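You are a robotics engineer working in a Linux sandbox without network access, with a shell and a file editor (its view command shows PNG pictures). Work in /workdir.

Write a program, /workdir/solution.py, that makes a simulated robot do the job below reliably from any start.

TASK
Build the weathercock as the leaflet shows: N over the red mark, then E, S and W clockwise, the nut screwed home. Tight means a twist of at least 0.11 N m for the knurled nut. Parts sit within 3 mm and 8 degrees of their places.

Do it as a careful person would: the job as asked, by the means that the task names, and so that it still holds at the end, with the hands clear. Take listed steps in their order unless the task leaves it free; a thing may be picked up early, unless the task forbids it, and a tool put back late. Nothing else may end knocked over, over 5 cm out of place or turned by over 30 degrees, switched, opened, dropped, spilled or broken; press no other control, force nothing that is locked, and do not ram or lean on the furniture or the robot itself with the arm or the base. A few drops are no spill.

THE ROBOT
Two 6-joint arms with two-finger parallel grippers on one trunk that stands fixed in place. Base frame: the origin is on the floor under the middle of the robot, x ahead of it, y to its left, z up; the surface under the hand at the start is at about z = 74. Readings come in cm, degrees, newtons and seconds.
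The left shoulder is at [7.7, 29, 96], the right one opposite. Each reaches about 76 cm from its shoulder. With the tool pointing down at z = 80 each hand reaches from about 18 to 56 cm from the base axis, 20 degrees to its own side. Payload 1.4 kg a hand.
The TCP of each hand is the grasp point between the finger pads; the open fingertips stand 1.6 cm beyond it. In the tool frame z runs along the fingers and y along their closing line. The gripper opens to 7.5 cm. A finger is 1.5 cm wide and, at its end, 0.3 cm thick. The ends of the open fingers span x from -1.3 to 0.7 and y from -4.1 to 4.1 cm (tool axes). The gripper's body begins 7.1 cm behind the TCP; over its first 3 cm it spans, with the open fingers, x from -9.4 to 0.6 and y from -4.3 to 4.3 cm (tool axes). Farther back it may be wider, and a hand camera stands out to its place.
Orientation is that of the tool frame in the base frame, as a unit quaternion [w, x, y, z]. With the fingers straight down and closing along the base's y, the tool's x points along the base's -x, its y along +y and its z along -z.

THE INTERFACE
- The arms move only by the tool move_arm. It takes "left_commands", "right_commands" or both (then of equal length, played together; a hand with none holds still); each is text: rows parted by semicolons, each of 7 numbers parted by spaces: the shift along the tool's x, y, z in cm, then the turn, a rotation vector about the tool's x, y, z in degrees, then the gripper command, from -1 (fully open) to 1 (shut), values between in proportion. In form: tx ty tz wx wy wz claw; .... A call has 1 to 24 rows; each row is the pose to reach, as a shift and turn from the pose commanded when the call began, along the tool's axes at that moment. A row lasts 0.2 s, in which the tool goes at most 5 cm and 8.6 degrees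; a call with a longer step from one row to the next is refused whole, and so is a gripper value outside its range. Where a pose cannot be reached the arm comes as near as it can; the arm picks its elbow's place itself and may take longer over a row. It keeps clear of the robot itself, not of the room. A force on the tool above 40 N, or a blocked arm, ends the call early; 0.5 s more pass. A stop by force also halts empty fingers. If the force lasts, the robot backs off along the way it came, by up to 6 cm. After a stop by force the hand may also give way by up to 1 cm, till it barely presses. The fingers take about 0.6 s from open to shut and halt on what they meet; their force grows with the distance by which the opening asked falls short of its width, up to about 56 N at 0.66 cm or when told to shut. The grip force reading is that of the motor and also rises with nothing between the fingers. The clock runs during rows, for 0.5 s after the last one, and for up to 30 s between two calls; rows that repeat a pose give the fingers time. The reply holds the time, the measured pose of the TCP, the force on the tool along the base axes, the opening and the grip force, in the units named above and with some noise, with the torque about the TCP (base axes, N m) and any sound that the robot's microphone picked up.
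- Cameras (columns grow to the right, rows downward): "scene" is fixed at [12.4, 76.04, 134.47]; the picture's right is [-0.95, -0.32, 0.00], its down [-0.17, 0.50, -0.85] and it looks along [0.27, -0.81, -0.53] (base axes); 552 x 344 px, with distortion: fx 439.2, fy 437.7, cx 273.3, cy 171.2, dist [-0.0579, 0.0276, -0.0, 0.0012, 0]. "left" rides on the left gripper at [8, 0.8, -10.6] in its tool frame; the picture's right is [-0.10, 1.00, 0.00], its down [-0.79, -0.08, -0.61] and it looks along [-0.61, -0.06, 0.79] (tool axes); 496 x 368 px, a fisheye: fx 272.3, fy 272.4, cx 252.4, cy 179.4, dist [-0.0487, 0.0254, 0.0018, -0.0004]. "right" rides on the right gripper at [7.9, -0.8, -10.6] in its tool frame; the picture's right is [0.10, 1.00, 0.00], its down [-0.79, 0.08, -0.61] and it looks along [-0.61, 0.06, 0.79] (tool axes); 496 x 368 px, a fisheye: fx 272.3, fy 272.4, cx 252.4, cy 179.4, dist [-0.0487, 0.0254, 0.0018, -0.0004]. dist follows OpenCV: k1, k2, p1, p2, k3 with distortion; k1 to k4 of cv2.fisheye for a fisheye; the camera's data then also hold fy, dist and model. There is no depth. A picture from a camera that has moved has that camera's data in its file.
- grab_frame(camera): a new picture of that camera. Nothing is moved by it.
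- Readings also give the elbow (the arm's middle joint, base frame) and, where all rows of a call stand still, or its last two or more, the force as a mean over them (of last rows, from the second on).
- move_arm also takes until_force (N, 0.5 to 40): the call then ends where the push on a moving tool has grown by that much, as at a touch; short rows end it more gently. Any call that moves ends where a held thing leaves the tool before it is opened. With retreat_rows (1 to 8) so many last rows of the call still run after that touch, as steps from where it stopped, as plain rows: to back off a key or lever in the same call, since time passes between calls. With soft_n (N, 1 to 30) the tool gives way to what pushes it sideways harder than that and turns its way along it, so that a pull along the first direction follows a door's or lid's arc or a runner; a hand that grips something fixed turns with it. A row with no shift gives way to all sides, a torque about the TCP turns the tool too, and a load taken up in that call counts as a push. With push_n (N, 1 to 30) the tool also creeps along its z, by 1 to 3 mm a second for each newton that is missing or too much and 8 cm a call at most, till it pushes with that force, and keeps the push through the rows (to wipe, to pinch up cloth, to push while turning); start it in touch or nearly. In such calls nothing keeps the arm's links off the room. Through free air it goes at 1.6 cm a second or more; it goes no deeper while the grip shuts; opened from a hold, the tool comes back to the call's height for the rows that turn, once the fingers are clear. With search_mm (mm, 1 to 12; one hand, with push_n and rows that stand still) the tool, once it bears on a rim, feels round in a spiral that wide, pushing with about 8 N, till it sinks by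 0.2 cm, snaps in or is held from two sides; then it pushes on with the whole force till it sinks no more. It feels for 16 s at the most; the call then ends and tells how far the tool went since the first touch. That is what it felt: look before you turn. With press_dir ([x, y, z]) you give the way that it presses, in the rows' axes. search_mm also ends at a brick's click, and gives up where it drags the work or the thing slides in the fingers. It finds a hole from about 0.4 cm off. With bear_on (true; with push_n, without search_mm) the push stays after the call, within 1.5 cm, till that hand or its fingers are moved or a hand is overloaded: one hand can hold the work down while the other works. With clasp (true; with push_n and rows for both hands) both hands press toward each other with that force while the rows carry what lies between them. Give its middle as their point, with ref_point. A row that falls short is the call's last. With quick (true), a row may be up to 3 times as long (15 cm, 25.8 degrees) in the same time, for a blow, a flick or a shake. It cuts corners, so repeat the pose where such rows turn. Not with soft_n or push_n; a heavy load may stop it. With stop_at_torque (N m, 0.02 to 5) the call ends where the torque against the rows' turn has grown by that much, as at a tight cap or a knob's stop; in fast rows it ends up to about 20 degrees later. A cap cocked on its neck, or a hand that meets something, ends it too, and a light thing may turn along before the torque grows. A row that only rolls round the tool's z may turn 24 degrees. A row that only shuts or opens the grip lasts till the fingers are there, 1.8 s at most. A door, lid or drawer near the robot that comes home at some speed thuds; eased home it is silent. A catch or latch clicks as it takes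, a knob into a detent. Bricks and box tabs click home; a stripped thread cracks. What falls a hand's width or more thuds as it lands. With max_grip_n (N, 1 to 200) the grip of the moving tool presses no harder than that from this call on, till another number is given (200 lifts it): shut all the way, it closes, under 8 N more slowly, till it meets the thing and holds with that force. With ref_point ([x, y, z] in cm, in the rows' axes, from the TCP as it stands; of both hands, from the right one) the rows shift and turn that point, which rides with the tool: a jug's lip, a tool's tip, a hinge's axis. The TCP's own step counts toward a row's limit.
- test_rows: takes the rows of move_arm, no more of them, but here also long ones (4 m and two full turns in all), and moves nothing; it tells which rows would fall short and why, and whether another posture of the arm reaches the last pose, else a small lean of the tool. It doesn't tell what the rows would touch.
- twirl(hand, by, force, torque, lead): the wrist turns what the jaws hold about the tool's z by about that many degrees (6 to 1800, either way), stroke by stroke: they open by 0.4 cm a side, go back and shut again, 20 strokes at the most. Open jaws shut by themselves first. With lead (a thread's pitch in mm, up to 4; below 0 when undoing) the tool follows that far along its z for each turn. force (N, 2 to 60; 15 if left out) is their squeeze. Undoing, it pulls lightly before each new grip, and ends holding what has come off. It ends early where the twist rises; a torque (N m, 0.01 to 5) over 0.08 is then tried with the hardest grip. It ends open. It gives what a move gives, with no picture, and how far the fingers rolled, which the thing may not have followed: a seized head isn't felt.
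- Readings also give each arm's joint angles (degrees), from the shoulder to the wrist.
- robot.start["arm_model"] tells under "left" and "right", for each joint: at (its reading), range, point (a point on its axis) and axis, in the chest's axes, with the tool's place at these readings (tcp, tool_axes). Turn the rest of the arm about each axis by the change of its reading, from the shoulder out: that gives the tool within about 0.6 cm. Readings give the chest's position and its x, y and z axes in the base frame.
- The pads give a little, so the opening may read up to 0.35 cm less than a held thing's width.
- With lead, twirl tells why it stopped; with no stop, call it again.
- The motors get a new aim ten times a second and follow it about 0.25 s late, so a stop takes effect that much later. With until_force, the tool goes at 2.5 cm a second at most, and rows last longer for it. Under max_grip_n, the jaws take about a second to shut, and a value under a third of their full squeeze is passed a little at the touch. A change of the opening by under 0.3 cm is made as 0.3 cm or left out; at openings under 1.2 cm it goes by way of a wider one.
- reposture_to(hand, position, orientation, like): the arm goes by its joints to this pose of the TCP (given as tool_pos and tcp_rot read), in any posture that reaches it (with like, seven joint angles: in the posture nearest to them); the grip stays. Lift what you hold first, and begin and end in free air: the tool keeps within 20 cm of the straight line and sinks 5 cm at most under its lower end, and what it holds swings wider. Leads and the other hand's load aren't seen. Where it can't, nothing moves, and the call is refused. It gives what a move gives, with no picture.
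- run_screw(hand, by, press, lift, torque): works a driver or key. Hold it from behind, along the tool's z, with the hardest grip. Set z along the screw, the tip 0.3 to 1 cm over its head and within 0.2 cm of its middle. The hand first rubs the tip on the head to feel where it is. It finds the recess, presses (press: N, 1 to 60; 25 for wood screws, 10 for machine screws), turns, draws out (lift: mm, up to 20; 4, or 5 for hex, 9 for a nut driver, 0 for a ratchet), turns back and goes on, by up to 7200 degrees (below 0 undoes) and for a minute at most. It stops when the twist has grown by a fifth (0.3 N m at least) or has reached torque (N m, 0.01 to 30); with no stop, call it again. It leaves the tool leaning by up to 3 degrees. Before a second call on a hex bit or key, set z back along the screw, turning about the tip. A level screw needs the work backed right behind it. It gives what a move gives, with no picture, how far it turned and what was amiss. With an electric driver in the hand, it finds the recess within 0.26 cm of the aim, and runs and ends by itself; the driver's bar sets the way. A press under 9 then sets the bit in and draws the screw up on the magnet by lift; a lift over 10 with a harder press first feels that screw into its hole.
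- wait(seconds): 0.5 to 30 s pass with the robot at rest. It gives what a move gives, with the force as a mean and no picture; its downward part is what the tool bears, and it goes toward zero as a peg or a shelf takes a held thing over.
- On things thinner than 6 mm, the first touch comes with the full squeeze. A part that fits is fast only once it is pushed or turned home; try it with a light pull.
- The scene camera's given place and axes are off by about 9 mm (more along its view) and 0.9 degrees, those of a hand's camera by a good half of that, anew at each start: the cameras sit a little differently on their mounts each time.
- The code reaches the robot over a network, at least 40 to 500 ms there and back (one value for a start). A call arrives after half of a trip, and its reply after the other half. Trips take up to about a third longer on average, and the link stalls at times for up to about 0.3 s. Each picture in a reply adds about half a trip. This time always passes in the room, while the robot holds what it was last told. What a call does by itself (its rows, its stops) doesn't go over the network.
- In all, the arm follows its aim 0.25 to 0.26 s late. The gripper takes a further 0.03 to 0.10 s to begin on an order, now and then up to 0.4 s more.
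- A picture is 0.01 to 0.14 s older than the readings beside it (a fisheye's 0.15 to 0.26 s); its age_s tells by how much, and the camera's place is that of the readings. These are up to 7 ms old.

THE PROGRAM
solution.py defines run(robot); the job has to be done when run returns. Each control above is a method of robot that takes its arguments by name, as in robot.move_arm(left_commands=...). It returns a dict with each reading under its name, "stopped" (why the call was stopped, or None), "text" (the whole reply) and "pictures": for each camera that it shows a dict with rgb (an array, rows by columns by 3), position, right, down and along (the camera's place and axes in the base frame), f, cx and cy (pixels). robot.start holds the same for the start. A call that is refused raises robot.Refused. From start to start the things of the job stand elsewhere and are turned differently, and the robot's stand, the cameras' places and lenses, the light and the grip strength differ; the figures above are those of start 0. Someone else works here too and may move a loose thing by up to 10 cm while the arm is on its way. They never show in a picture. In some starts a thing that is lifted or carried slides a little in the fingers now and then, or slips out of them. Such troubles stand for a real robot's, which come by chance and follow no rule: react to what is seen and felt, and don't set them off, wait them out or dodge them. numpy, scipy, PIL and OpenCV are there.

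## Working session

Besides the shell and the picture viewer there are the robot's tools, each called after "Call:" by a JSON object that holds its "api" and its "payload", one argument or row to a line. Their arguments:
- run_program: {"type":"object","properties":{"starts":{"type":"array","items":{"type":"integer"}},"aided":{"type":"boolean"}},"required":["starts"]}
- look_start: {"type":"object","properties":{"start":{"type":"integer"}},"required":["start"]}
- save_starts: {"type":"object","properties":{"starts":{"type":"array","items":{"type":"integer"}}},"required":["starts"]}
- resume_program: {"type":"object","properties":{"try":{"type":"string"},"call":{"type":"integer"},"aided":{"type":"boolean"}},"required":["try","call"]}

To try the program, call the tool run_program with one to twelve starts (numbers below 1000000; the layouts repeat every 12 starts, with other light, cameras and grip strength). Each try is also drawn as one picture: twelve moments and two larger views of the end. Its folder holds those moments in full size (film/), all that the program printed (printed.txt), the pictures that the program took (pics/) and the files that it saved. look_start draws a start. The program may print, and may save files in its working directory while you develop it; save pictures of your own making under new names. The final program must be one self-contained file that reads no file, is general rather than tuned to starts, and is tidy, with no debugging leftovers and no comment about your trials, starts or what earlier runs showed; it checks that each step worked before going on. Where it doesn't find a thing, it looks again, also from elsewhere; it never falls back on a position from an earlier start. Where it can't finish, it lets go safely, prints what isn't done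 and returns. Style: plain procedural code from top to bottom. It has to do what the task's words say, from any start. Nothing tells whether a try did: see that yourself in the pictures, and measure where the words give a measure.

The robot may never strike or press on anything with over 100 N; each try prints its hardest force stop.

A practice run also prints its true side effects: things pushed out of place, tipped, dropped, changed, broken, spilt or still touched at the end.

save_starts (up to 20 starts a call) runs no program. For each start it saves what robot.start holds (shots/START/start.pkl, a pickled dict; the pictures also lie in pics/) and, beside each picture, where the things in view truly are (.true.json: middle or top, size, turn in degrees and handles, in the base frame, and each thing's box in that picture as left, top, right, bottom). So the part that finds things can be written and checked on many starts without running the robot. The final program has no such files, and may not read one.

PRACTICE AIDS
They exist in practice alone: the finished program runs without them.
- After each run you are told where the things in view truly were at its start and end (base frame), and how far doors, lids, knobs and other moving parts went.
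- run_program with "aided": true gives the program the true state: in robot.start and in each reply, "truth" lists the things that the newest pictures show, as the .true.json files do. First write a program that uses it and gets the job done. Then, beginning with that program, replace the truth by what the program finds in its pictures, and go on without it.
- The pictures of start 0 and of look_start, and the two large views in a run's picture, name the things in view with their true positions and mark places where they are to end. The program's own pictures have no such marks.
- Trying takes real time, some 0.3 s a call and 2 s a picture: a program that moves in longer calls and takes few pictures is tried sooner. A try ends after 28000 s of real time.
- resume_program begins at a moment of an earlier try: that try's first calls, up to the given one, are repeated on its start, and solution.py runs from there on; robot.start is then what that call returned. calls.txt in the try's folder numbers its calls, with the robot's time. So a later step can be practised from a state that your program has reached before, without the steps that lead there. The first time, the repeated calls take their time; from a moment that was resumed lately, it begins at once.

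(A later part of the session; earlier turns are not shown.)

```bash
cd /workdir && cat src/j_planning.py
```

```text
# ---------------------------------------------------------------- planning grasps

SEATS = {"large ball": 2.4, "hub": 7.0, "small ball": 10.0, "ring": 13.2, "arrow": 14.0, "nut": 17.3, "cockerel": 17.75}
BEARINGS = {"N": 180, "E": 90, "S": 0, "W": -90, "arrow": -70, "cockerel": -70}
SPINDLE, PEG, LIFT, ABOVE, BACK_OFF = 19.6, 1.6, 4.0, 2.0, 5.0
ROD, BREAST = (3.0, 0, 0.8), (0, 0, 5.2)
# Where on the fingers a thing may be held, as x and z of the tool, and what that costs.
PINCHES = [(-0.1, 0.2, 0), (0.05, 0.7, 0.2), (0.15, 1.05, 0.8), (0.35, 1.33, 3.0), (-0.1, 1.3, 3.0)]
UPRIGHT, ENDWISE = [turn("x", 90), turn("x", -90)], [turn("z", 90), turn("z", -90)]
known_grasps = {}


def spins(step, end=360):
    return [turn("z", angle) for angle in range(0, end, step)]


# For each part: the points to hold it by, the closing lines there, its width, and what that costs.
ARM_HOLDS = [((2.2, 0, 0.8), UPRIGHT, 0.5, 0.5), (ROD, UPRIGHT, 0.5, 1), ((4.0, 0, 0.8), UPRIGHT, 0.5, 2.5),
             ((0, 0, 0.8), spins(180), 1.6, 0), ((0, 0, 0), UPRIGHT, 3.2, 0), (ROD, spins(180), 0.5, 4),
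             ((0, 0, -0.8), ENDWISE, 1.0, 3)] + [((0, side * y, z), ENDWISE, 1.6, 5) for side in (-1, 1)
                                                for y, z in ((0.45, 0.1), (0.76, 0.8), (0.66, 1.3), (0.45, 1.5))]
HOLDS = {"large ball": [((0, 0, 2.3), spins(360), 5.3, 0)], "small ball": [((0, 0, 1.6), spins(360), 3.7, 0)],
         "ring": [((0, 0, 0.53), spins(360), 2.4, 0)], "nut": [((0, 0, 0.7), spins(360), 2.8, 0)],
         "hub": [((0, 0, 2.55), spins(45, 90), 2.6, 0), ((0, 0, 2.55), spins(9, 90), 2.6, 8)],
         "arrow": [((0, 0, 1.2), [spin], 2.4, 5 * spin[0, 1] ** 2) for spin in spins(15)]
         + [((0, 0, 2.1), spins(30), 2.4, 6)] + [((x, 0, 1.2), UPRIGHT, 0.5, 8) for x in (-3, 3)],
         "cockerel": [((0, 0, 1.1), spins(30), 3.2, 1), (BREAST, spins(180), 1.0, 0)],
         **dict.fromkeys(LETTERS, ARM_HOLDS)}


def grasps_of(name):
    """The ways to hold a part: the tool's pose in its frame, the point held, the width there and the cost.

    Each also tells from how far back the hand comes, and how much wider than usual it opens.
    """
    if name not in known_grasps:
        points, known_grasps[name] = skin(SHAPES[name]), []
        manner = {"back": BACK_OFF * (1 + (name == "cockerel")), "wider": 1.5 * (name in ("arrow", "cockerel"))}
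        for point, axes, width, cost in HOLDS[name]:
            for axis, angle, (x, z, extra) in itertools.product(axes, range(0, 360, 2 if name in ROUND else 4), PINCHES):
                pose = shift(*point) @ axis @ turn("y", angle) @ shift(-x, 0, -z)
                if (outside(gripper(width + 0.5), carry(inverse(pose), points)).min() > 0.14
                        and outside(gripper(width + 1.0), carry(shift(0, 0, 2) @ inverse(pose), points)).min() > 0.14):
                    known_grasps[name].append({"pose": pose, "point": point, "width": width, "cost": cost + extra, **manner})
    return known_grasps[name]


def mark_tried(name, grasp):
    """Makes a grasp and those like it dearer, so that another is chosen if the part has to be taken again."""
    for other in grasps_of(name):
        other["cost"] += 4 * (abs(other["pose"] - grasp["pose"]).max() < 0.3)


def symmetries(name):
    """The turns about its axis that leave a part as it is."""
    return spins(10 if name in ROUND else 90 if name == "hub" else 360)


def seats_of(name):
    """The poses in which a part is built in, and what each costs."""
    foot = things["foot"]["pose"]
    if name in LETTERS:
        hub = place_of(things["hub"]) if things["hub"]["on"] else foot @ shift(0, 0, SEATS["hub"])
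        sockets = [hub @ spin @ shift(SOCKET_OUT, 0, 1.6) for spin in symmetries("hub")]
        return [(max(sockets, key=lambda socket: socket[:3, 0] @ (foot @ turn("z", BEARINGS[name]))[:3, 0]), 0)]
    seat = foot @ shift(0, 0, SEATS[name]) @ turn("z", BEARINGS.get(name, 0))
    if name in BEARINGS:
        return [(seat @ spin, 30 * (k > 0)) for k, spin in enumerate(spins(30))]
    return [(seat @ spin, 0) for spin in symmetries(name)]


def entry_height(name):
    """How far above its seat a part begins to go on."""
    return PEG if name in LETTERS else SPINDLE - SEATS[name]


def free_spots(name):
    """The emptiest spot in each of some patches of the table near the robot."""
    others = [sample_points(thing) for thing in things.values() if thing["name"] != name and not thing["hand"]]
    others = np.vstack(others + [carry(things["foot"]["pose"], lathe((10, 0)))])
    spots = []
    for x, y in itertools.product((28, 38), (-28, -14, 0, 14, 28)):
        patch = np.array(list(itertools.product(np.arange(x, x + 10, 1.5), np.arange(y - 6, y + 7, 1.5))))
        room = length(patch[:, None] - others[:, :2]).min(1)
        spots.append((room.max(), patch[room.argmax()]))
    return [spot for room, spot in sorted(spots, key=lambda item: abs(item[1][1]) / 4 - min(item[0], 12))[:7]]


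def start_stations(thing):
    """The pose of a lying part, and those into which the shutting fingers would turn it if they came askew."""
    name, pose = thing["name"], thing["pose"]
    stations = [{"kind": "start", "group": "start", "pose": pose @ spin, "cost": 0} for spin in symmetries(name)]
    if name in LETTERS and abs(pose[2, 1]) > 0.9:
        point, skews, cost = ROD, (25, 40, 50, 60), 0.12
    elif name == "cockerel" and pose[2, 2] > 0.9:
        point, skews, cost = BREAST, (12, 20, 28, 36, 44), 0.5
    else:
        return stations
    return stations + [{"kind": "skew", "group": "start", "pose": about(carry(pose, point), turn("z", side * skew)) @ pose,
                        "point": point, "cost": 3 + cost * skew} for skew in skews for side in (-1, 1)]


def rest_stations(name):
    """Poses in which a part may be put down for a new grasp; those that look the same form a group."""
    stations, period = [], 360 // len(symmetries(name))
    for underside, cost in ({"back": 0, "front": 0, "end": 2} if name in LETTERS else {"base": 0}).items():
        rest = rest_pose(name, underside)
        stations += [{"kind": "rest", "group": (underside, k, yaw % period * (name not in ROUND)), "cost": cost,
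                      "pose": shift(*spot) @ turn("z", yaw) @ rest}
                     for k, spot in enumerate(free_spots(name)) for yaw in range(0, 360, 18)]
    return stations


def opening_for(grasp, kind):
    """How wide the fingers open round a part."""
    spare = {"skew": 3.0 if grasp["point"] == ROD else 6.0, "seat": 1.0}.get(kind, 1.4)
    return min(WIDEST, grasp["width"] + spare + grasp["wider"])


def rise_from(name, kind):
    return entry_height(name) + ABOVE if kind == "seat" else LIFT


def reach_costs(hand, name, stations, grasps):
    """For each station and grasp what the arm's posture costs there and above; endless where it cannot be had."""
    tools, points = np.array([grasp["pose"] for grasp in grasps]), np.array([grasp["point"] for grasp in grasps])
    corners = np.vstack([PALM_SHAPE["corners"], *finger_pieces(2.5)[:2]])
    grace = np.array([grasp.get("grace", 0) for grasp in grasps])
    costs = np.full((len(stations), len(grasps)), np.inf)
    for row, station in zip(costs, stations):
        upward = station["pose"][2] @ tools
        allowed = (upward[:, 2] < 0.1) & ((abs(upward[:, 1]) < 0.3) | (station["kind"] == "seat"))
        allowed &= (points == station.get("point", points)).all(1)
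        allowed[allowed] = (upward[allowed, :3] @ corners.T).min(1) + upward[allowed, 3] > TABLE + 0.08 - grace[allowed]
        poses = station["pose"] @ tools[allowed]
        ends = np.array([poses, shift(0, 0, rise_from(name, station["kind"])) @ poses, poses @ shift(0, 0, -grasps[0]["back"])])
        readings = rough_readings(hand, ends)
        room, stretch = joint_room(hand, readings).min(0), np.maximum(0, STRAIGHT + 32 - readings[..., 2].min(0))
        needed = {"rest": 8, "seat": 5}.get(station["kind"], 1.5) - 10 * grace[allowed]
        row[allowed] = np.where(room > needed, 12 / np.maximum(room, 1) + (stretch / 4) ** 2, np.inf)
        row += station["cost"]
    return costs + [5 + grasp["cost"] / 2 for grasp in grasps]


def room_at(hand, thing, station, grasp, obstacles):
    """The least clearance while the open hand comes to a station or leaves it, and while it lifts or lowers the part.

    A grasp that is yet to be made must leave room at the seat for the part to have swung a little between the pads.
    """
    name, kind, pose = thing["name"], station["kind"], station["pose"] @ grasp["pose"]
    gap, rise = opening_for(grasp, kind), rise_from(name, kind)
    itself = [(thing["shape"], thing["pose"] if kind == "skew" else station["pose"])]
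    steps = [(pose @ shift(0, 0, -back), gap, itself) for back in np.arange(0, grasp["back"] + 0.1, BACK_OFF / 3)]
    steps += [(shift(0, 0, height) @ pose, grasp["width"], []) for height in np.linspace(rise, 1.5, math.ceil(rise / 2))]
    grace = grasp.get("grace", 0)
    if kind == "seat" and not grace:
        held_at = carry(inverse(grasp["pose"]), grasp["point"])
        steps += [(pose @ about(held_at, turn("y", swing)), grasp["width"], []) for swing in (-4, 4)]
    least = 3 * height_of(gripper(gap), pose) - 0.15 + 3 * grace
    if kind in ("rest", "skew"):
        least = min(least, separation([(thing["shape"], station["pose"])], obstacles) - (0.2 if kind == "skew" else 1.5))
    for step, gap, more in steps:
        q = rough_readings(hand, step)
        if least < 0.1 or joint_room(hand, q) < 1:
            return -1.0
        least = min(least, clearance(hand, q, obstacles + more, gap, floor=False) + grace)
    return least


def present_grasp(thing):
    """The grasp in which a part is held now; since it is measured, it needs less margin."""
    return {**thing["grasp"], "pose": inverse(thing["pose"]), "grace": 0.35}


def cheapest_chain(thing, stations, obstacles, most):
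    """Searches the graph of stations and grasps, testing for room only along the ways that look best."""
    grasps = grasps_of(thing["name"]) + ([present_grasp(thing)] if thing["hand"] else [])
    costs = np.array([reach_costs(hand, thing["name"], stations, grasps) for hand in HANDS])
    if thing["hand"]:
        costs[1 - HANDS.index(thing["hand"]), :, -1] = np.inf
        costs[:, [thing["regrasp"] and station["kind"] == "seat" for station in stations], -1] = np.inf
    hands, at, held = np.nonzero(costs < np.inf)
    weights, tested = costs[hands, at, held], np.zeros(len(at), bool)
    groups = list(dict.fromkeys(["start", "goal"] + [station["group"] for station in stations]))
    members = [len(stations) + groups.index(station["group"]) for station in stations]
    first_hold = len(stations) + len(groups)
    holds, size = first_hold + hands * len(grasps) + held, first_hold + 2 * len(grasps)
    start = first_hold + (HANDS.index(thing["hand"]) + 1) * len(grasps) - 1 if thing["hand"] else len(stations)
    goal = len(stations) + 1
    for _ in range(300):
        graph = sparse.csr_matrix((np.r_[weights, np.full(len(stations), 0.001)],
                                   (np.r_[at, :len(stations)], np.r_[holds, members])), (size, size))
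        (come, go), (before, _) = sparse.csgraph.dijkstra(graph, False, [start, goal], True)
        if come[goal] > most:
            return None
        nodes = [goal]
        while nodes[0] != start:
            nodes.insert(0, before[nodes[0]])
        chosen = [k for a, b in zip(nodes, nodes[1:]) for k in np.flatnonzero((at == min(a, b)) & (holds == max(a, b)))]
        if tested[chosen].all():
            return [(HANDS[hands[k]], grasps[held[k]], stations[at[k]]) for k in chosen]
        through = weights + np.minimum(come[at] + go[holds], come[holds] + go[at])
        for k in chosen:
            rivals = np.flatnonzero(~tested & (at == at[k]) & (through < come[goal] + 6))
            for rival in [] if tested[k] else [k, *rivals[np.argsort(through[rivals])[:15]]]:
                if not tested[rival]:
                    room = room_at(HANDS[hands[rival]], thing, stations[at[rival]], grasps[held[rival]], obstacles)
                    weights[rival] += max(0, 0.4 / room - 0.8) if room >= 0.1 else 1e4
                    tested[rival] = True
                    if room >= 0.3:
                        break
    return None


def loose_parts(but):
    return [things[name] for name in PARTS if not things[name]["on"] and name != but]


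def obstacles_to(name, built=(), alone=False):
    """What is in the way of a part's handling once the parts in built are in their seats; alone, no loose part is."""
    return [(bulk_of(other), seats_of(key)[0][0] if key in built else place_of(other)) for key, other in things.items()
            if key != name and (key in built or other["on"] or key not in PARTS or not alone)] + [(TRUNK, np.eye(4))]


def plan(thing, obstacles, shun=None):
    """The grasps that bring a part to its seat, as a list of (hand, grasp, station), or None.

    With a list of shapes to shun, the part is only brought aside, to a spot clear of these.
    """
    name = thing["name"]
    starts = [] if thing["hand"] else start_stations(thing)
    if shun is not None:
        rests = [rest for rest in rest_stations(name) if not shun or separation([(thing["shape"], rest["pose"])], shun) > 3]
        return cheapest_chain(thing, starts + [{**rest, "group": "goal"} for rest in rests], obstacles, 100)
    seats = [{"kind": "seat", "group": "goal", "pose": seat, "cost": cost} for seat, cost in seats_of(name)]
    return (cheapest_chain(thing, starts + seats, obstacles, 15 if thing["hand"] else 21)
            or cheapest_chain(thing, starts + seats + rest_stations(name), obstacles, 100))
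```

```bash
cd /workdir && cat src/n_main.py && cat dev_base.py && cat d_full.py
```

```text
# ---------------------------------------------------------------- the job

def is_over_seat(thing, height):
    return "seat" in thing and length(off_seat(thing)[:2]) < 1.0 and off_seat(thing)[2] < height


def withdraw(hand):
    """Takes the hand straight back and up from where it has worked, as far as that is clear."""
    thing, obstacles = held_by(hand), obstacles_for(hand)
    if thing and is_over_seat(thing, rise_from(thing["name"], "seat")):
        return glide(hand, tool_for(thing, seat_of(thing, rise_from(thing["name"], "seat"))), 4.0)
    for back, up in [(0, 3)] if thing else [(3, 0), (3, 0), (0, 4), (0, 4), (0, 4)]:
        pose = shift(0, 0, up) @ tool(hand) @ shift(0, 0, -back)
        q, room = rough_readings(hand, pose), clearance(hand, arms[hand]["q"], obstacles)
        if room < 6 and joint_room(hand, q) > 3 and clearance(hand, q, obstacles) > min(1.0, room - 0.3):
            glide(hand, pose, 4.0)


def free_hands():
    """After a failed step: leaves what is still held in a safe place and takes the hands away."""
    for hand, arm in arms.items():
        relax(hand)
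        thing = held_by(hand)
        if thing and not gap_suits(hand, thing["grasp"]) and is_over_seat(thing, entry_height(thing["name"]) + 0.5):
            leave_in_seat(thing)
        elif thing and arm["gap"] < 0.15:
            lose(thing["name"])
        if not held_by(hand) and arm["opening"] == 0:
            grip(hand, min(WIDEST, arm["gap"] + 1.6))
        withdraw(hand)
    for thing in filter(None, map(held_by, HANDS)):
        put_back(thing)


def take_stock(troubled):
    """Finds out where everything is, calibrating first if need be; for what is missing it looks again from new places."""
    for scatter in (0, 6, 12, 18)[troubled:]:
        if "calibrated" not in link:
            take_as_stated(link["robot"].start)
        else:
            for hand in HANDS:
                park(hand)
        views = look_round(scatter)
        if "calibrated" not in link:
            calibrate(views)
        survey(views, fallen=scatter > 0)
        lost = [name for name, thing in things.items() if is_lost(thing)]
        checkpoint("surveyed")  # DBG
        if not lost:
            return
    if set(lost) - {"leaflet", "rack"}:
        raise Failed("not found: " + ", ".join(lost))


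def make_way(thing, shun, patience):
    """Moves aside a loose part that lies where the hands have to be for another."""
    steps = plan(thing, obstacles_to(thing["name"], alone=True), shun) or []
    hands = [(gripper(WIDEST), station["pose"] @ grasp["pose"] @ shift(0, 0, -back))
             for _, grasp, station in steps for back in (0, grasp["back"])]
    for other in loose_parts(thing["name"]):
        if any(room_at(hand, thing, station, grasp, [(bulk_of(other), place_of(other))]) < 0.1 for hand, grasp, station in steps):
            return bring(other["name"], hands, patience)
    raise Failed("the hands cannot handle the %s where it lies" % thing["name"])


def bring(name, shun=None, patience=2):
    """Brings a part to its seat, or only aside and clear of shun, by way of the table where it needs another grasp."""
    for _ in range(16):
        thing = things[name]
        steps = plan(thing, obstacles_to(name), shun)
        say(name, "aside" if shun is not None else None, steps and " > ".join(describe(*step) for step in steps))  # DBG
        if steps is None:
            if thing["hand"] or not patience:
                break
            make_way(thing, shun, patience - 1)
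        elif not thing["hand"]:
            pick_up(thing, *steps[0])
        elif steps[0][2]["kind"] == "seat":
            insert(thing, *steps[0])
        else:
            put_down(thing, *steps[0])
        checkpoint(name)  # DBG
        if things[name]["on"] or steps and len(steps) == 1 and not things[name]["hand"]:
            return
    raise Failed("no way to bring the %s to its place" % name)


def clear_site(name):
    """Before a part is built in, moves away later parts near the foot that could not be got at afterwards."""
    rim = sample_points(things["foot"])[:, :2]
    for later in PARTS[PARTS.index(name) + 1:]:
        thing = things[later]
        if not thing["on"] and not thing.get("reachable") and length(sample_points(thing)[:, None, :2] - rim).min() < 12:
            thing["reachable"] = bool(plan(thing, obstacles_to(later, PARTS[:PARTS.index(later)], alone=True), []))
            if not thing["reachable"] and plan(thing, obstacles_to(later), []):
                bring(later, [])


def order_of_arms():
    """The arms that are still to go in, clockwise from N, unless one would then bar the hands' way with another."""
    @functools.cache
    def goes_in(name, built):
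        return bool(plan(things[name], obstacles_to(name, built, alone=True)))

    orders = list(itertools.permutations(name for name in LETTERS if not things[name]["on"]))
    return next((order for order in orders
                 if all(goes_in(name, frozenset(order[:k])) for k, name in enumerate(order))), orders[0])


def to_do():
    """The steps of the leaflet that are still open."""
    steps = [name for name in PARTS if not things[name]["on"]]
    if not things["nut"].get("tight"):
        steps.insert(len(steps) - ("cockerel" in steps), "screwing")
    return steps


def build():
    """Does the open steps in the leaflet's order, in which the four arms are one step."""
    while to_do():
        step = to_do()[0]
        if step == "screwing":
            screw_home()
            checkpoint(step)  # DBG
            continue
        for name in order_of_arms() if step in LETTERS else [step]:
            if name != PARTS[0]:
                clear_site(name)
            bring(name)


def attempt(*actions):
    """Runs some actions in turn; tells whether they all worked."""
    try:
        for action in actions:
            action()
    except (Failed, ValueError) as trouble:
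        print("Trouble: %s." % trouble)
        if not isinstance(trouble, Failed): __import__("traceback").print_exc(file=__import__("sys").stdout)  # DBG
        checkpoint("trouble")  # DBG
        return False
    return True


def run(robot):
    connect(robot)
    for name in ["foot", "leaflet", "rack"] + PARTS:
        lose(name)
    for troubles in range(12):
        if attempt(lambda: take_stock(troubles > 0), build):
            break
        if not (attempt(free_hands) or attempt(free_hands)):
            break
    for hand in HANDS:
        attempt(lambda: park(hand))
    print("Not done: %s." % ", ".join(to_do()) if to_do() else "The weathercock is built.")
import pickle, time, os, resource
np.set_printoptions(precision=2,suppress=True,linewidth=200)
VIEWS=[]; LOG=[]
class Spy:
    def __init__(s,r): s.r=r; s.start=r.start; s.Refused=r.Refused; s.truth=r.start.get('truth'); s.n=0; s.all={}
    def __getattr__(s,k):
        def f(**kw):
            rep=getattr(s.r,k)(**kw); s.n+=1
            if rep.get('truth'): s.truth=rep['truth']; s.all.update({t['name']:t for t in s.truth})
            LOG.append(dict(n=s.n,call=k,kw=kw,reply={a:b for a,b in rep.items() if a!='pictures'},aims={h:arms[h].get('aim') for h in HANDS}))
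            if rep.get('stopped') or any('out of reach' in x for x in rep): print('!! call',s.n,rep.get('stopped'),[(x,rep[x]) for x in rep if 'out of reach' in x])
            return rep
        return f
_look=look
def look(hand):
    v=_look(hand); w={k:x for k,x in v.items() if k!='rgb'}; w['n']=link['robot'].n; w['truth']=LOG[-1]['reply'].get('truth'); w['things']={n:(place_of(t) if t['on'] else t['pose'],t['hand']) for n,t in things.items()}; VIEWS.append(w); return v
def save():
    pickle.dump(([{k:x for k,x in v.items() if k not in('image',)} for v in VIEWS],arms),open('views.pkl','wb')); pickle.dump(LOG,open('log.pkl','wb'))
def load_cal(path):
    V,A=pickle.load(open(path,'rb'))
    for h in HANDS:
        for k in ('stand','offset','flex','slack','mount'): arms[h][k]=A[h][k]
        take_stance(h,np.zeros(6))
    return V
def load_start(s):
    import glob
    V=load_cal((glob.glob(f'/workdir/runs/010_start{s}/views.pkl')+glob.glob(f'/workdir/runs/011_start{s}/views.pkl'))[0])
    things.update({n:new_thing(n,T) for n,T in pickle.load(open(f'/workdir/v/found{s}.pkl','rb')).items()}); return V
def start_number(): return int(os.getcwd().split('start')[-1].split('_')[0])
def checkpoint(label):
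    if label=='trouble': save()
    pickle.dump((n,arms,{k:{a:b for a,b in t.items() if a!='shape'} for k,t in things.items()}),open(f'cp_{n}.pkl','wb'))
def restore(path):
    n,A,T=pickle.load(open(path,'rb')); link['base']=n
    for h in HANDS: arms[h].update(A[h])
    things.clear(); things.update({k:{'on':None,**t,'shape':SHAPES[k]} for k,t in T.items()})
def describe(h,g,st):
    T=st['pose']@g['pose']; z=T[:3,2]; q=rough_readings(h,T)
    return '%s %s%s t%.0f az%.0f%s p%.1f c%.1f r%.0f'%(h[0],st['kind'],('(%s %.0f,%.0f)'%(st['group'][0],*st['pose'][:2,3])) if st['kind']=='rest' else '%.0f'%st['cost'] if st['cost'] else '',angle_between(z,(0,0,-1)),heading(z),'^' if T[2,0]>.1 else '',g['point'][0] or g['point'][2],g['cost'],joint_room(h,q))
def say(*a): print('  [%d]'%(link['robot'].n+link.get('base',0)),*[' '.join(str(y) for y in x) if isinstance(x,tuple) else x for x in a if x is not None],flush=True)
def moved(t,before):
    return '%s %s s%.2f/%d'%(carry(t['pose'],t['pivot'])-carry(before,t['pivot']),untwist(t['pose']@inverse(before))[3:].round(1),t['support'],t['showed'])
def do_old(name):
    t=things[name]
    while not t['on']:
        steps=plan(t); print(name,steps and ' > '.join(describe(*x) for x in steps),flush=True)
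        if not t['hand']: pick_up(t,*steps[0])
        elif steps[0][2]['kind']=='seat': insert(t,*steps[0])
        else: put_down(t,*steps[0])
        checkpoint(name)
def resume(robot,path): link['robot']=Spy(robot); link['calibrated']=True; restore('/workdir/runs/'+path+'.pkl')

LONG_NAMES={'large ball':'large copper ball','hub':'compass hub','N':'north arm','E':'east arm','S':'south arm','W':'west arm','small ball':'small copper ball','ring':'bearing ring','arrow':'wind arrow','cockerel':'copper cockerel','nut':'knurled nut','foot':'weathercock foot'}
def _short(t): return t and 'T%s y%.0f t%.0f'%(t['centre'],t['yaw'],t['tilt'])
def truth(name): return _short(next((t for t in link['robot'].truth or [] if t['name']==LONG_NAMES.get(name,name)),None))
def truth_all(name): return _short(link['robot'].all.get(LONG_NAMES.get(name,name)))
main=run
def run(robot):
    try: main(Spy(robot))
    finally: save(); print('cpu %.0f'%time.process_time(),'.'*1500)
```

```bash
cd /workdir && cat src/l_handling.py src/k_looking.py
```

```text
# ---------------------------------------------------------------- picking up and putting down

def tool_for(thing, pose):
    """The tool's pose that gives a held thing that pose."""
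    return pose @ inverse(thing["pose"])


def gap_suits(hand, grasp):
    return max(0.25, grasp["width"] - 0.5) < arms[hand]["gap"] < grasp["width"] + 0.3


def think_again(thing, views):
    """Tries from close by whether a thing is turned, turned over or another letter; tells whether it is."""
    name, others = thing["name"], [other for other in things.values() if other is not thing]
    if name in LETTERS:
        guesses = [(letter, flip) for letter in LETTERS for flip in (np.eye(4), about(ROD, turn("x", 180)))]
    else:
        guesses = [(name, spin) for spin in spins(15, 90) if name == "hub"]
    best, verdict = max(worth(thing, views) + 0.12, PLAINLY_THERE + 0.4), None
    for kind, change in guesses:
        rival = on_table({**thing, "shape": SHAPES[kind], "pose": thing["pose"] @ change}, 0.2, 3)
        fit([rival], views, others, play=False)
        if not things[kind]["on"] and worth(rival, views) > best:
            best, verdict = worth(rival, views), (kind, rival["pose"])
    if verdict:
        say("rethought", name, verdict[0], "%.2f %.2f" % (worth(thing, views), best))  # DBG
        thing["pose"] = things[verdict[0]]["pose"]
        things[verdict[0]]["pose"] = verdict[1]
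    return bool(verdict)


def pick_up(thing, hand, grasp, station):
    """Looks at the thing closely on the way in, takes it, lifts it and looks how it sits in the fingers.

    If it lies a little otherwise than was thought, it is left for a new plan.
    """
    name, opening, views = thing["name"], opening_for(grasp, station["kind"]), []
    relative = inverse(thing["pose"]) @ station["pose"] @ grasp["pose"]
    approach(hand, thing["pose"] @ relative @ shift(0, 0, -grasp["back"]), opening)
    for back, ahead, speed in ((grasp["back"], 2.0, 6.0), (2.0, 0.0, 3.0)):
        learn_bias(hand, 0.5)
        views.append(look(hand))
        before = thing["pose"]
        fit([on_table(thing, 0.2, 3)], views, things.values())
        say("seen", back, moved(thing, before), "like %.2f" % likeness(thing, views[-1:]), truth(name))  # DBG
        if len(views) == 1 and think_again(thing, views):
            return
        if not is_there(thing, views[-1:]):
            lose(name)
            raise Failed("the %s is not where it was" % name)
        if differ(thing["pose"], before, 1.0, 10):
            return glide(hand, tool(hand) @ shift(0, 0, back - grasp["back"]))
        glide(hand, thing["pose"] @ relative @ shift(0, 0, -ahead), speed)
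    pose = thing["pose"] @ relative
    settle(hand, pose, 0.12)
    off = untwist(inverse(pose) @ tool(hand))  # DBG
    mark_tried(name, grasp)
    grip(hand, 0.0)
    say("off", off, "gap", arms[hand]["gap"], grasp["width"], untwist(inverse(pose) @ tool(hand))[:3])  # DBG
    if not gap_suits(hand, grasp):
        grip(hand, opening)
        raise Failed("the fingers did not get the %s as planned" % name)
    held = inverse(tool(hand)) @ pose @ inverse(grasp["pose"])
    thing.update(hand=hand, grasp=grasp, pose=shift(0, -carry(held, grasp["point"])[1], 0) @ held,
                 pivot=np.array(grasp["point"], float), taken=tool(hand), leans=False, regrasp=False)
    glide(hand, shift(0, 0, LIFT) @ tool(hand))
    learn_bias(hand)
    refit_held(thing, [look(hand)], 0.4 if station["kind"] == "skew" else 0.15)


def refit_held(thing, views, slide=0.15, more=()):
    """Finds how a thing sits in the fingers; if it suits badly, the thing is taken to have swung between the pads.

    One camera alone tells little along its line of sight, so the thing is moved less that way then.
    """
    before, trials, both = thing["pose"], [], len(views) > 1
    befores = [other["pose"] for other in [thing, *more]]  # DBG
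    for swing in (0, -10, 10, -22, 22, -36, 36):
        thing["pose"] = about(carry(before, thing["pivot"]), turn("y", swing)) @ before
        loosen(thing, (slide, 0.04, slide if both else slide / 2), (1.5, 15 * slide, 1.5), turn("y", -37))
        fit([thing, *more], views, things.values(), (12, 6, 3), play=both)
        trials.append((thing["support"] - 0.08 * (swing != 0), thing["pose"]))
        slide = 0.5
        if trials[0][0] > 0.55:
            break
    thing["support"], thing["pose"] = max(trials, key=lambda trial: trial[0])
    say("in hand", arms[thing["hand"]]["gap"], *[moved(*pair) for pair in zip([thing, *more], befores)], "like %.2f" % likeness(thing, views), truth(thing["name"]), len(trials) > 1 and np.array([t[0] for t in trials]) if len(trials) > 1 else None)  # DBG
    if not gap_suits(thing["hand"], thing["grasp"]) or thing["support"] < 0.3:
        raise Failed("the %s has slipped" % thing["name"])


def lower(thing, goal, speed=4.0):
    """Lowers a held thing to a pose in short steps and presses lightly; it stops where the thing hangs."""
    above, aim, press = place_of(thing)[2, 3] - goal[2, 3], np.inf, 0.1
    while 0.12 < above < aim + 0.75 and press < 1:
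        aim = max(above - 1.2, 0) - press
        glide(thing["hand"], tool_for(thing, shift(0, 0, aim) @ goal), speed)
        press += 0.35 * (above < 1.2)
        above = place_of(thing)[2, 3] - goal[2, 3]
    say("lower", place_of(thing)[:3, 3] - goal[:3, 3], "%.1f" % gap_between(place_of(thing), goal)[1], arms[thing["hand"]]["reply"][thing["hand"] + "_contact_force"])  # DBG


def let_go(thing, kind):
    hand = thing["hand"]
    thing.update(pose=place_of(thing), hand=None, pivot=thing["shape"]["middle"])
    relax(hand)
    grip(hand, np.clip(arms[hand]["gap"] + 1, opening_for(thing["grasp"], kind), WIDEST))
    arms[hand]["bias"] = np.zeros(6)
    glide(hand, tool(hand) @ shift(0, 0, -thing["grasp"]["back"]), 4.0)


def put_down(thing, hand, grasp, station):
    rest = station["pose"]
    travel(hand, readings_for(hand, tool_for(thing, shift(0, 0, LIFT) @ rest)))
    refit_held(thing, [look(hand)])
    spare = max(0.0, 0.1 - height_of(gripper(arms[hand]["gap"]), tool_for(thing, rest)))
    glide(hand, tool_for(thing, shift(0, 0, spare + 1.0) @ rest))
    learn_bias(hand, 0.6)
    lower(thing, shift(0, 0, spare) @ rest, 2.0)
    let_go(thing, "rest")
    thing["pose"] = rest
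    views = [look(hand)]
    fit([on_table(thing, 0.3, 4)], views, things.values(), (12, 6, 3), play=False)
    say("lies", moved(thing, rest), "like %.2f" % likeness(thing, views), truth(thing["name"]))  # DBG
    if not is_there(thing, views):
        lose(thing["name"])
        raise Failed("the %s does not lie as it was put" % thing["name"])


def put_back(thing):
    """Lays a held part down where it was taken up, however it sits in the fingers; its place is not known then."""
    travel(thing["hand"], readings_for(thing["hand"], shift(0, 0, LIFT) @ thing["taken"]))
    lower(thing, shift(0, 0, 0.1) @ thing["taken"] @ thing["pose"], 2.0)
    let_go(thing, "rest")
    lose(thing["name"])


# ---------------------------------------------------------------- building in

SEATED = 0.28


def weathercock(slide=0.12):
    """Lets a fit move what is built so far: the foot on the table, and the hub and the arrow round the spindle."""
    parts = [loosen(things["foot"], slide, (0, 0, 0.7))]
    for name, swing in (("hub", 1.5), ("arrow", 4.0)):
        if things[name]["on"]:
            things[name]["pivot"] = np.zeros(3)
            parts.append(loosen(things[name], 0.02, (0, 0, swing)))
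    return parts


def both_views():
    return [look(hand) for hand in HANDS]


def seat_of(thing, height=0.0):
    """The pose of a part at a height over the seat that it is being brought to."""
    return shift(0, 0, height) @ place_of(things[thing["base"]]) @ thing["seat"]


def nose_of(thing, pose):
    """Where the point of a part that goes on first is, with the part in that pose."""
    return carry(pose, (0, 0, -PEG * (thing["name"] in LETTERS)))


def off_seat(thing):
    return nose_of(thing, place_of(thing)) - nose_of(thing, seat_of(thing))


def sight(thing):
    """Takes the held part's and the weathercock's places from both cameras."""
    refit_held(thing, both_views(), more=weathercock())
    if things["foot"]["support"] < 0.4:
        raise Failed("the foot is not where it was")


def next_aim(misses):
    """The likeliest place of a hole, from where it is seen, when goes at some places have missed it."""
    spots = np.array(list(itertools.product(np.linspace(-0.4, 0.4, 21), repeat=2)))
    odds = (1 + (length(spots) / 0.2) ** 2) ** -3
    for miss in misses:
        odds *= 1 - 0.7 * np.exp(-0.5 * (length(spots - miss) / 0.09) ** 2)
    return spots[odds.argmax()]


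def touch_down(thing, goal):
    """Centres a held part just over a pose and then sets it down a little deeper than that."""
    hand = thing["hand"]
    for height in (1.0, 0.55):
        glide(hand, tool_for(thing, shift(0, 0, height) @ goal), 3.0)
        learn_bias(hand, 0.5)
    for left in range(7, -1, -1):
        nose = nose_of(thing, place_of(thing))
        x, y, z = nose_of(thing, goal) - nose
        if math.hypot(x, y) < 0.05 and z > -0.4 or not left:
            say("over", -np.array([x, y, z]), 7 - left)  # DBG
            return nudge(hand, nose, np.r_[x, y, min(z, 0) - 0.45, 0, 0, 0])
        nudge(hand, nose, np.r_[x, y, np.clip(z + 0.3, -0.2, 0.2), 0.3 * miss_of(place_of(thing), goal)[3:]])


def work_in(thing):
    """Presses a part that hangs straight down where it is, turning it to and fro and urging it to all sides."""
    hand, nose = thing["hand"], nose_of(thing, place_of(thing))
    upright = about(nose, twist(miss_of(place_of(thing), seat_of(thing)) * (0, 0, 0, 1, 1, 1))) @ tool(hand)
    path = [readings_for(hand, upright)] * 2
    for share in np.linspace(0, 1, 20):
        sway = 0.25 * math.sin(math.pi * share) * np.exp(4j * math.pi * share)
        wiggle = shift(sway.real, sway.imag) @ turn("z", 2.5 * math.sin(4 * math.pi * share))
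        path.append(readings_for(hand, about(nose, wiggle) @ upright))
    follow(hand, path, push_down(hand, nose, 3.0))
    say("worked", off_seat(thing), "by", nose_of(thing, place_of(thing)) - nose, miss_of(seat_of(thing), place_of(thing))[3:])  # DBG


def slide_home(thing):
    """Lowers a part that has entered, and works it in wherever it hangs."""
    for _ in range(4):
        lower(thing, seat_of(thing))
        height = off_seat(thing)[2]
        if height < 0.2:
            return
        work_in(thing)
        if off_seat(thing)[2] > height - 0.15:
            return


def work_home(thing):
    """Has some goes at bringing a held part onto its seat; tells whether it is seen to be there."""
    rise, misses, hung = entry_height(thing["name"]), [], 0
    while len(misses) < 7 and not thing["regrasp"]:
        touch_down(thing, shift(*next_aim(misses)) @ seat_of(thing, rise))
        say("touched", off_seat(thing) - (0, 0, rise), "aim", next_aim(misses))  # DBG
        if off_seat(thing)[2] > rise - 0.3:
            work_in(thing)
        if off_seat(thing)[2] < rise - 0.3:
            slide_home(thing)
        sight(thing)
        if SEATED < off_seat(thing)[2] < rise - 0.3:
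            slide_home(thing)
            sight(thing)
        say("down", off_seat(thing))  # DBG
        if off_seat(thing)[2] < SEATED:
            return True
        misses.append(off_seat(thing)[:2])
        hung += off_seat(thing)[2] < rise - 0.9
        thing["regrasp"] = hung > 2
    return False


def eye_of(hand):
    return carry(tool(hand), arms[hand]["mount"][:3, 3])


def watch(thing, eyes):
    """Brings the free hand's camera to where it shows the held part going on, from another side than the eyes."""
    hand, rise = thing["hand"], entry_height(thing["name"])
    mouth = lathe(*[(0.7, z - 0.8 * (thing["name"] not in LETTERS)) for z in (0.1, 0.8, 1.5)], sides=8)
    shun = [(shape, shift(0, 0, -share * (rise + ABOVE)) @ pose)
            for shape, pose in robot_pieces({hand: arms[hand]["stance"]}) for share in (0, 0.5, 1)]
    observe(OTHER[hand], nose_of(thing, seat_of(thing, rise)) + mouth, eyes, shun)


def leave_in_seat(thing):
    """Lets go of a part and makes sure that it sits in its seat, looking again from elsewhere if in doubt."""
    name, watcher = thing["name"], OTHER[thing["hand"]]
    let_go(thing, "seat")
    for _ in range(3):
        thing.update(pose=thing["seat"], on=thing["base"])
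        views, parts = both_views(), [part for part in weathercock() if part is not thing]
        fit([loosen(thing, (0.04, 0.04, 0.3), (1, 1, 3))] + parts, views, things.values())
        say("seated", moved(thing, thing["seat"]), "like %.2f" % likeness(thing, views), truth(name))  # DBG
        if is_there(thing, views) and thing["pose"][2, 3] - thing["seat"][2, 3] < SEATED:
            return park(watcher)
        observe(watcher, sample_points(thing), [eye_of(hand) for hand in HANDS], [])
    lose(name)
    raise Failed("the %s does not sit in its place" % name)


def insert(thing, hand, grasp, station):
    """Builds a held part in, with the other hand's camera watching.

    One that has slid in the fingers, or that will not go on as it is held, is left for a new plan.
    """
    name, over, held = thing["name"], entry_height(thing["name"]) + ABOVE, thing["pose"]
    thing["base"] = "hub" if name in LETTERS else "foot"
    thing["seat"] = inverse(place_of(things[thing["base"]])) @ station["pose"]
    travel(hand, readings_for(hand, tool_for(thing, seat_of(thing, over))))
    eyes = [eye_of(hand)]
    while len(eyes) < 4 and not thing["regrasp"]:
        watch(thing, eyes)
        eyes.append(eye_of(OTHER[hand]))
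        sight(thing)
        if differ(inverse(thing["pose"]), inverse(held), 0.7, 8):
            return
        if room_at(hand, thing, {**station, "pose": seat_of(thing)}, present_grasp(thing), obstacles_to(name)) < 0:
            say("no room")  # DBG
            break
        if work_home(thing):
            return leave_in_seat(thing)
        glide(hand, tool_for(thing, seat_of(thing, over)), 4.0)
    thing["regrasp"] = True


# ---------------------------------------------------------------- looking closely

def viewpoints(hand, target, distances):
    """Tool poses all round a point that have it in the picture, well clear of the fingers."""
    cameras = [tool_pose(target, azimuth, tilt, roll) @ shift(0, 0, -distance) @ turn("x", -14) @ inverse(arms[hand]["mount"])
               for azimuth in range(0, 360, 20) for tilt in (12, 30, 45, 60, 72) for roll in range(0, 360, 45)
               for distance in distances]
    return np.array(cameras)


def observe(hand, points, eyes, shun):
    """Takes the hand's camera to where it shows the points well, from another side than the eyes.

    The arm keeps away from the shapes in shun as well; if it has no such place, it goes out of the way.
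    """
    target = points.mean(0)
    poses = viewpoints(hand, target, (16, 20, 25, 32, 40, 50))
    readings = rough_readings(hand, poses)
    rays = (poses @ arms[hand]["mount"])[:, :3, 3] - target
    costs = length(rays) + abs(readings - arms[hand]["q"]).max(1) / 15
    for eye in eyes:
        costs *= 1 + 1.5 * (unit(rays) @ unit(eye - target)) ** 2
    obstacles, found = obstacles_for(hand) + shun, []
    scene = robot_pieces({OTHER[hand]: arms[OTHER[hand]]["stance"]}) + [
        (thing["shape"], place_of(thing)) for thing in things.values()]
    for k in np.argsort(costs):
        if len(found) > 40 or found and costs[k] > min(found)[0]:
            break
        if joint_room(hand, readings[k]) > 4 and clearance(hand, readings[k], obstacles) > MARGIN + 0.5:
            shown = np.mean(first_hits(scene, target + rays[k], points)[0] > 1 - 0.4 / length(rays[k]))
            found.append((costs[k] / (0.25 + shown), k))
    for _, k in sorted(found)[:4]:
        corners = find_path(hand, readings[k], MARGIN)
        if corners:
            return run_along(hand, corners)
    park(hand)
```

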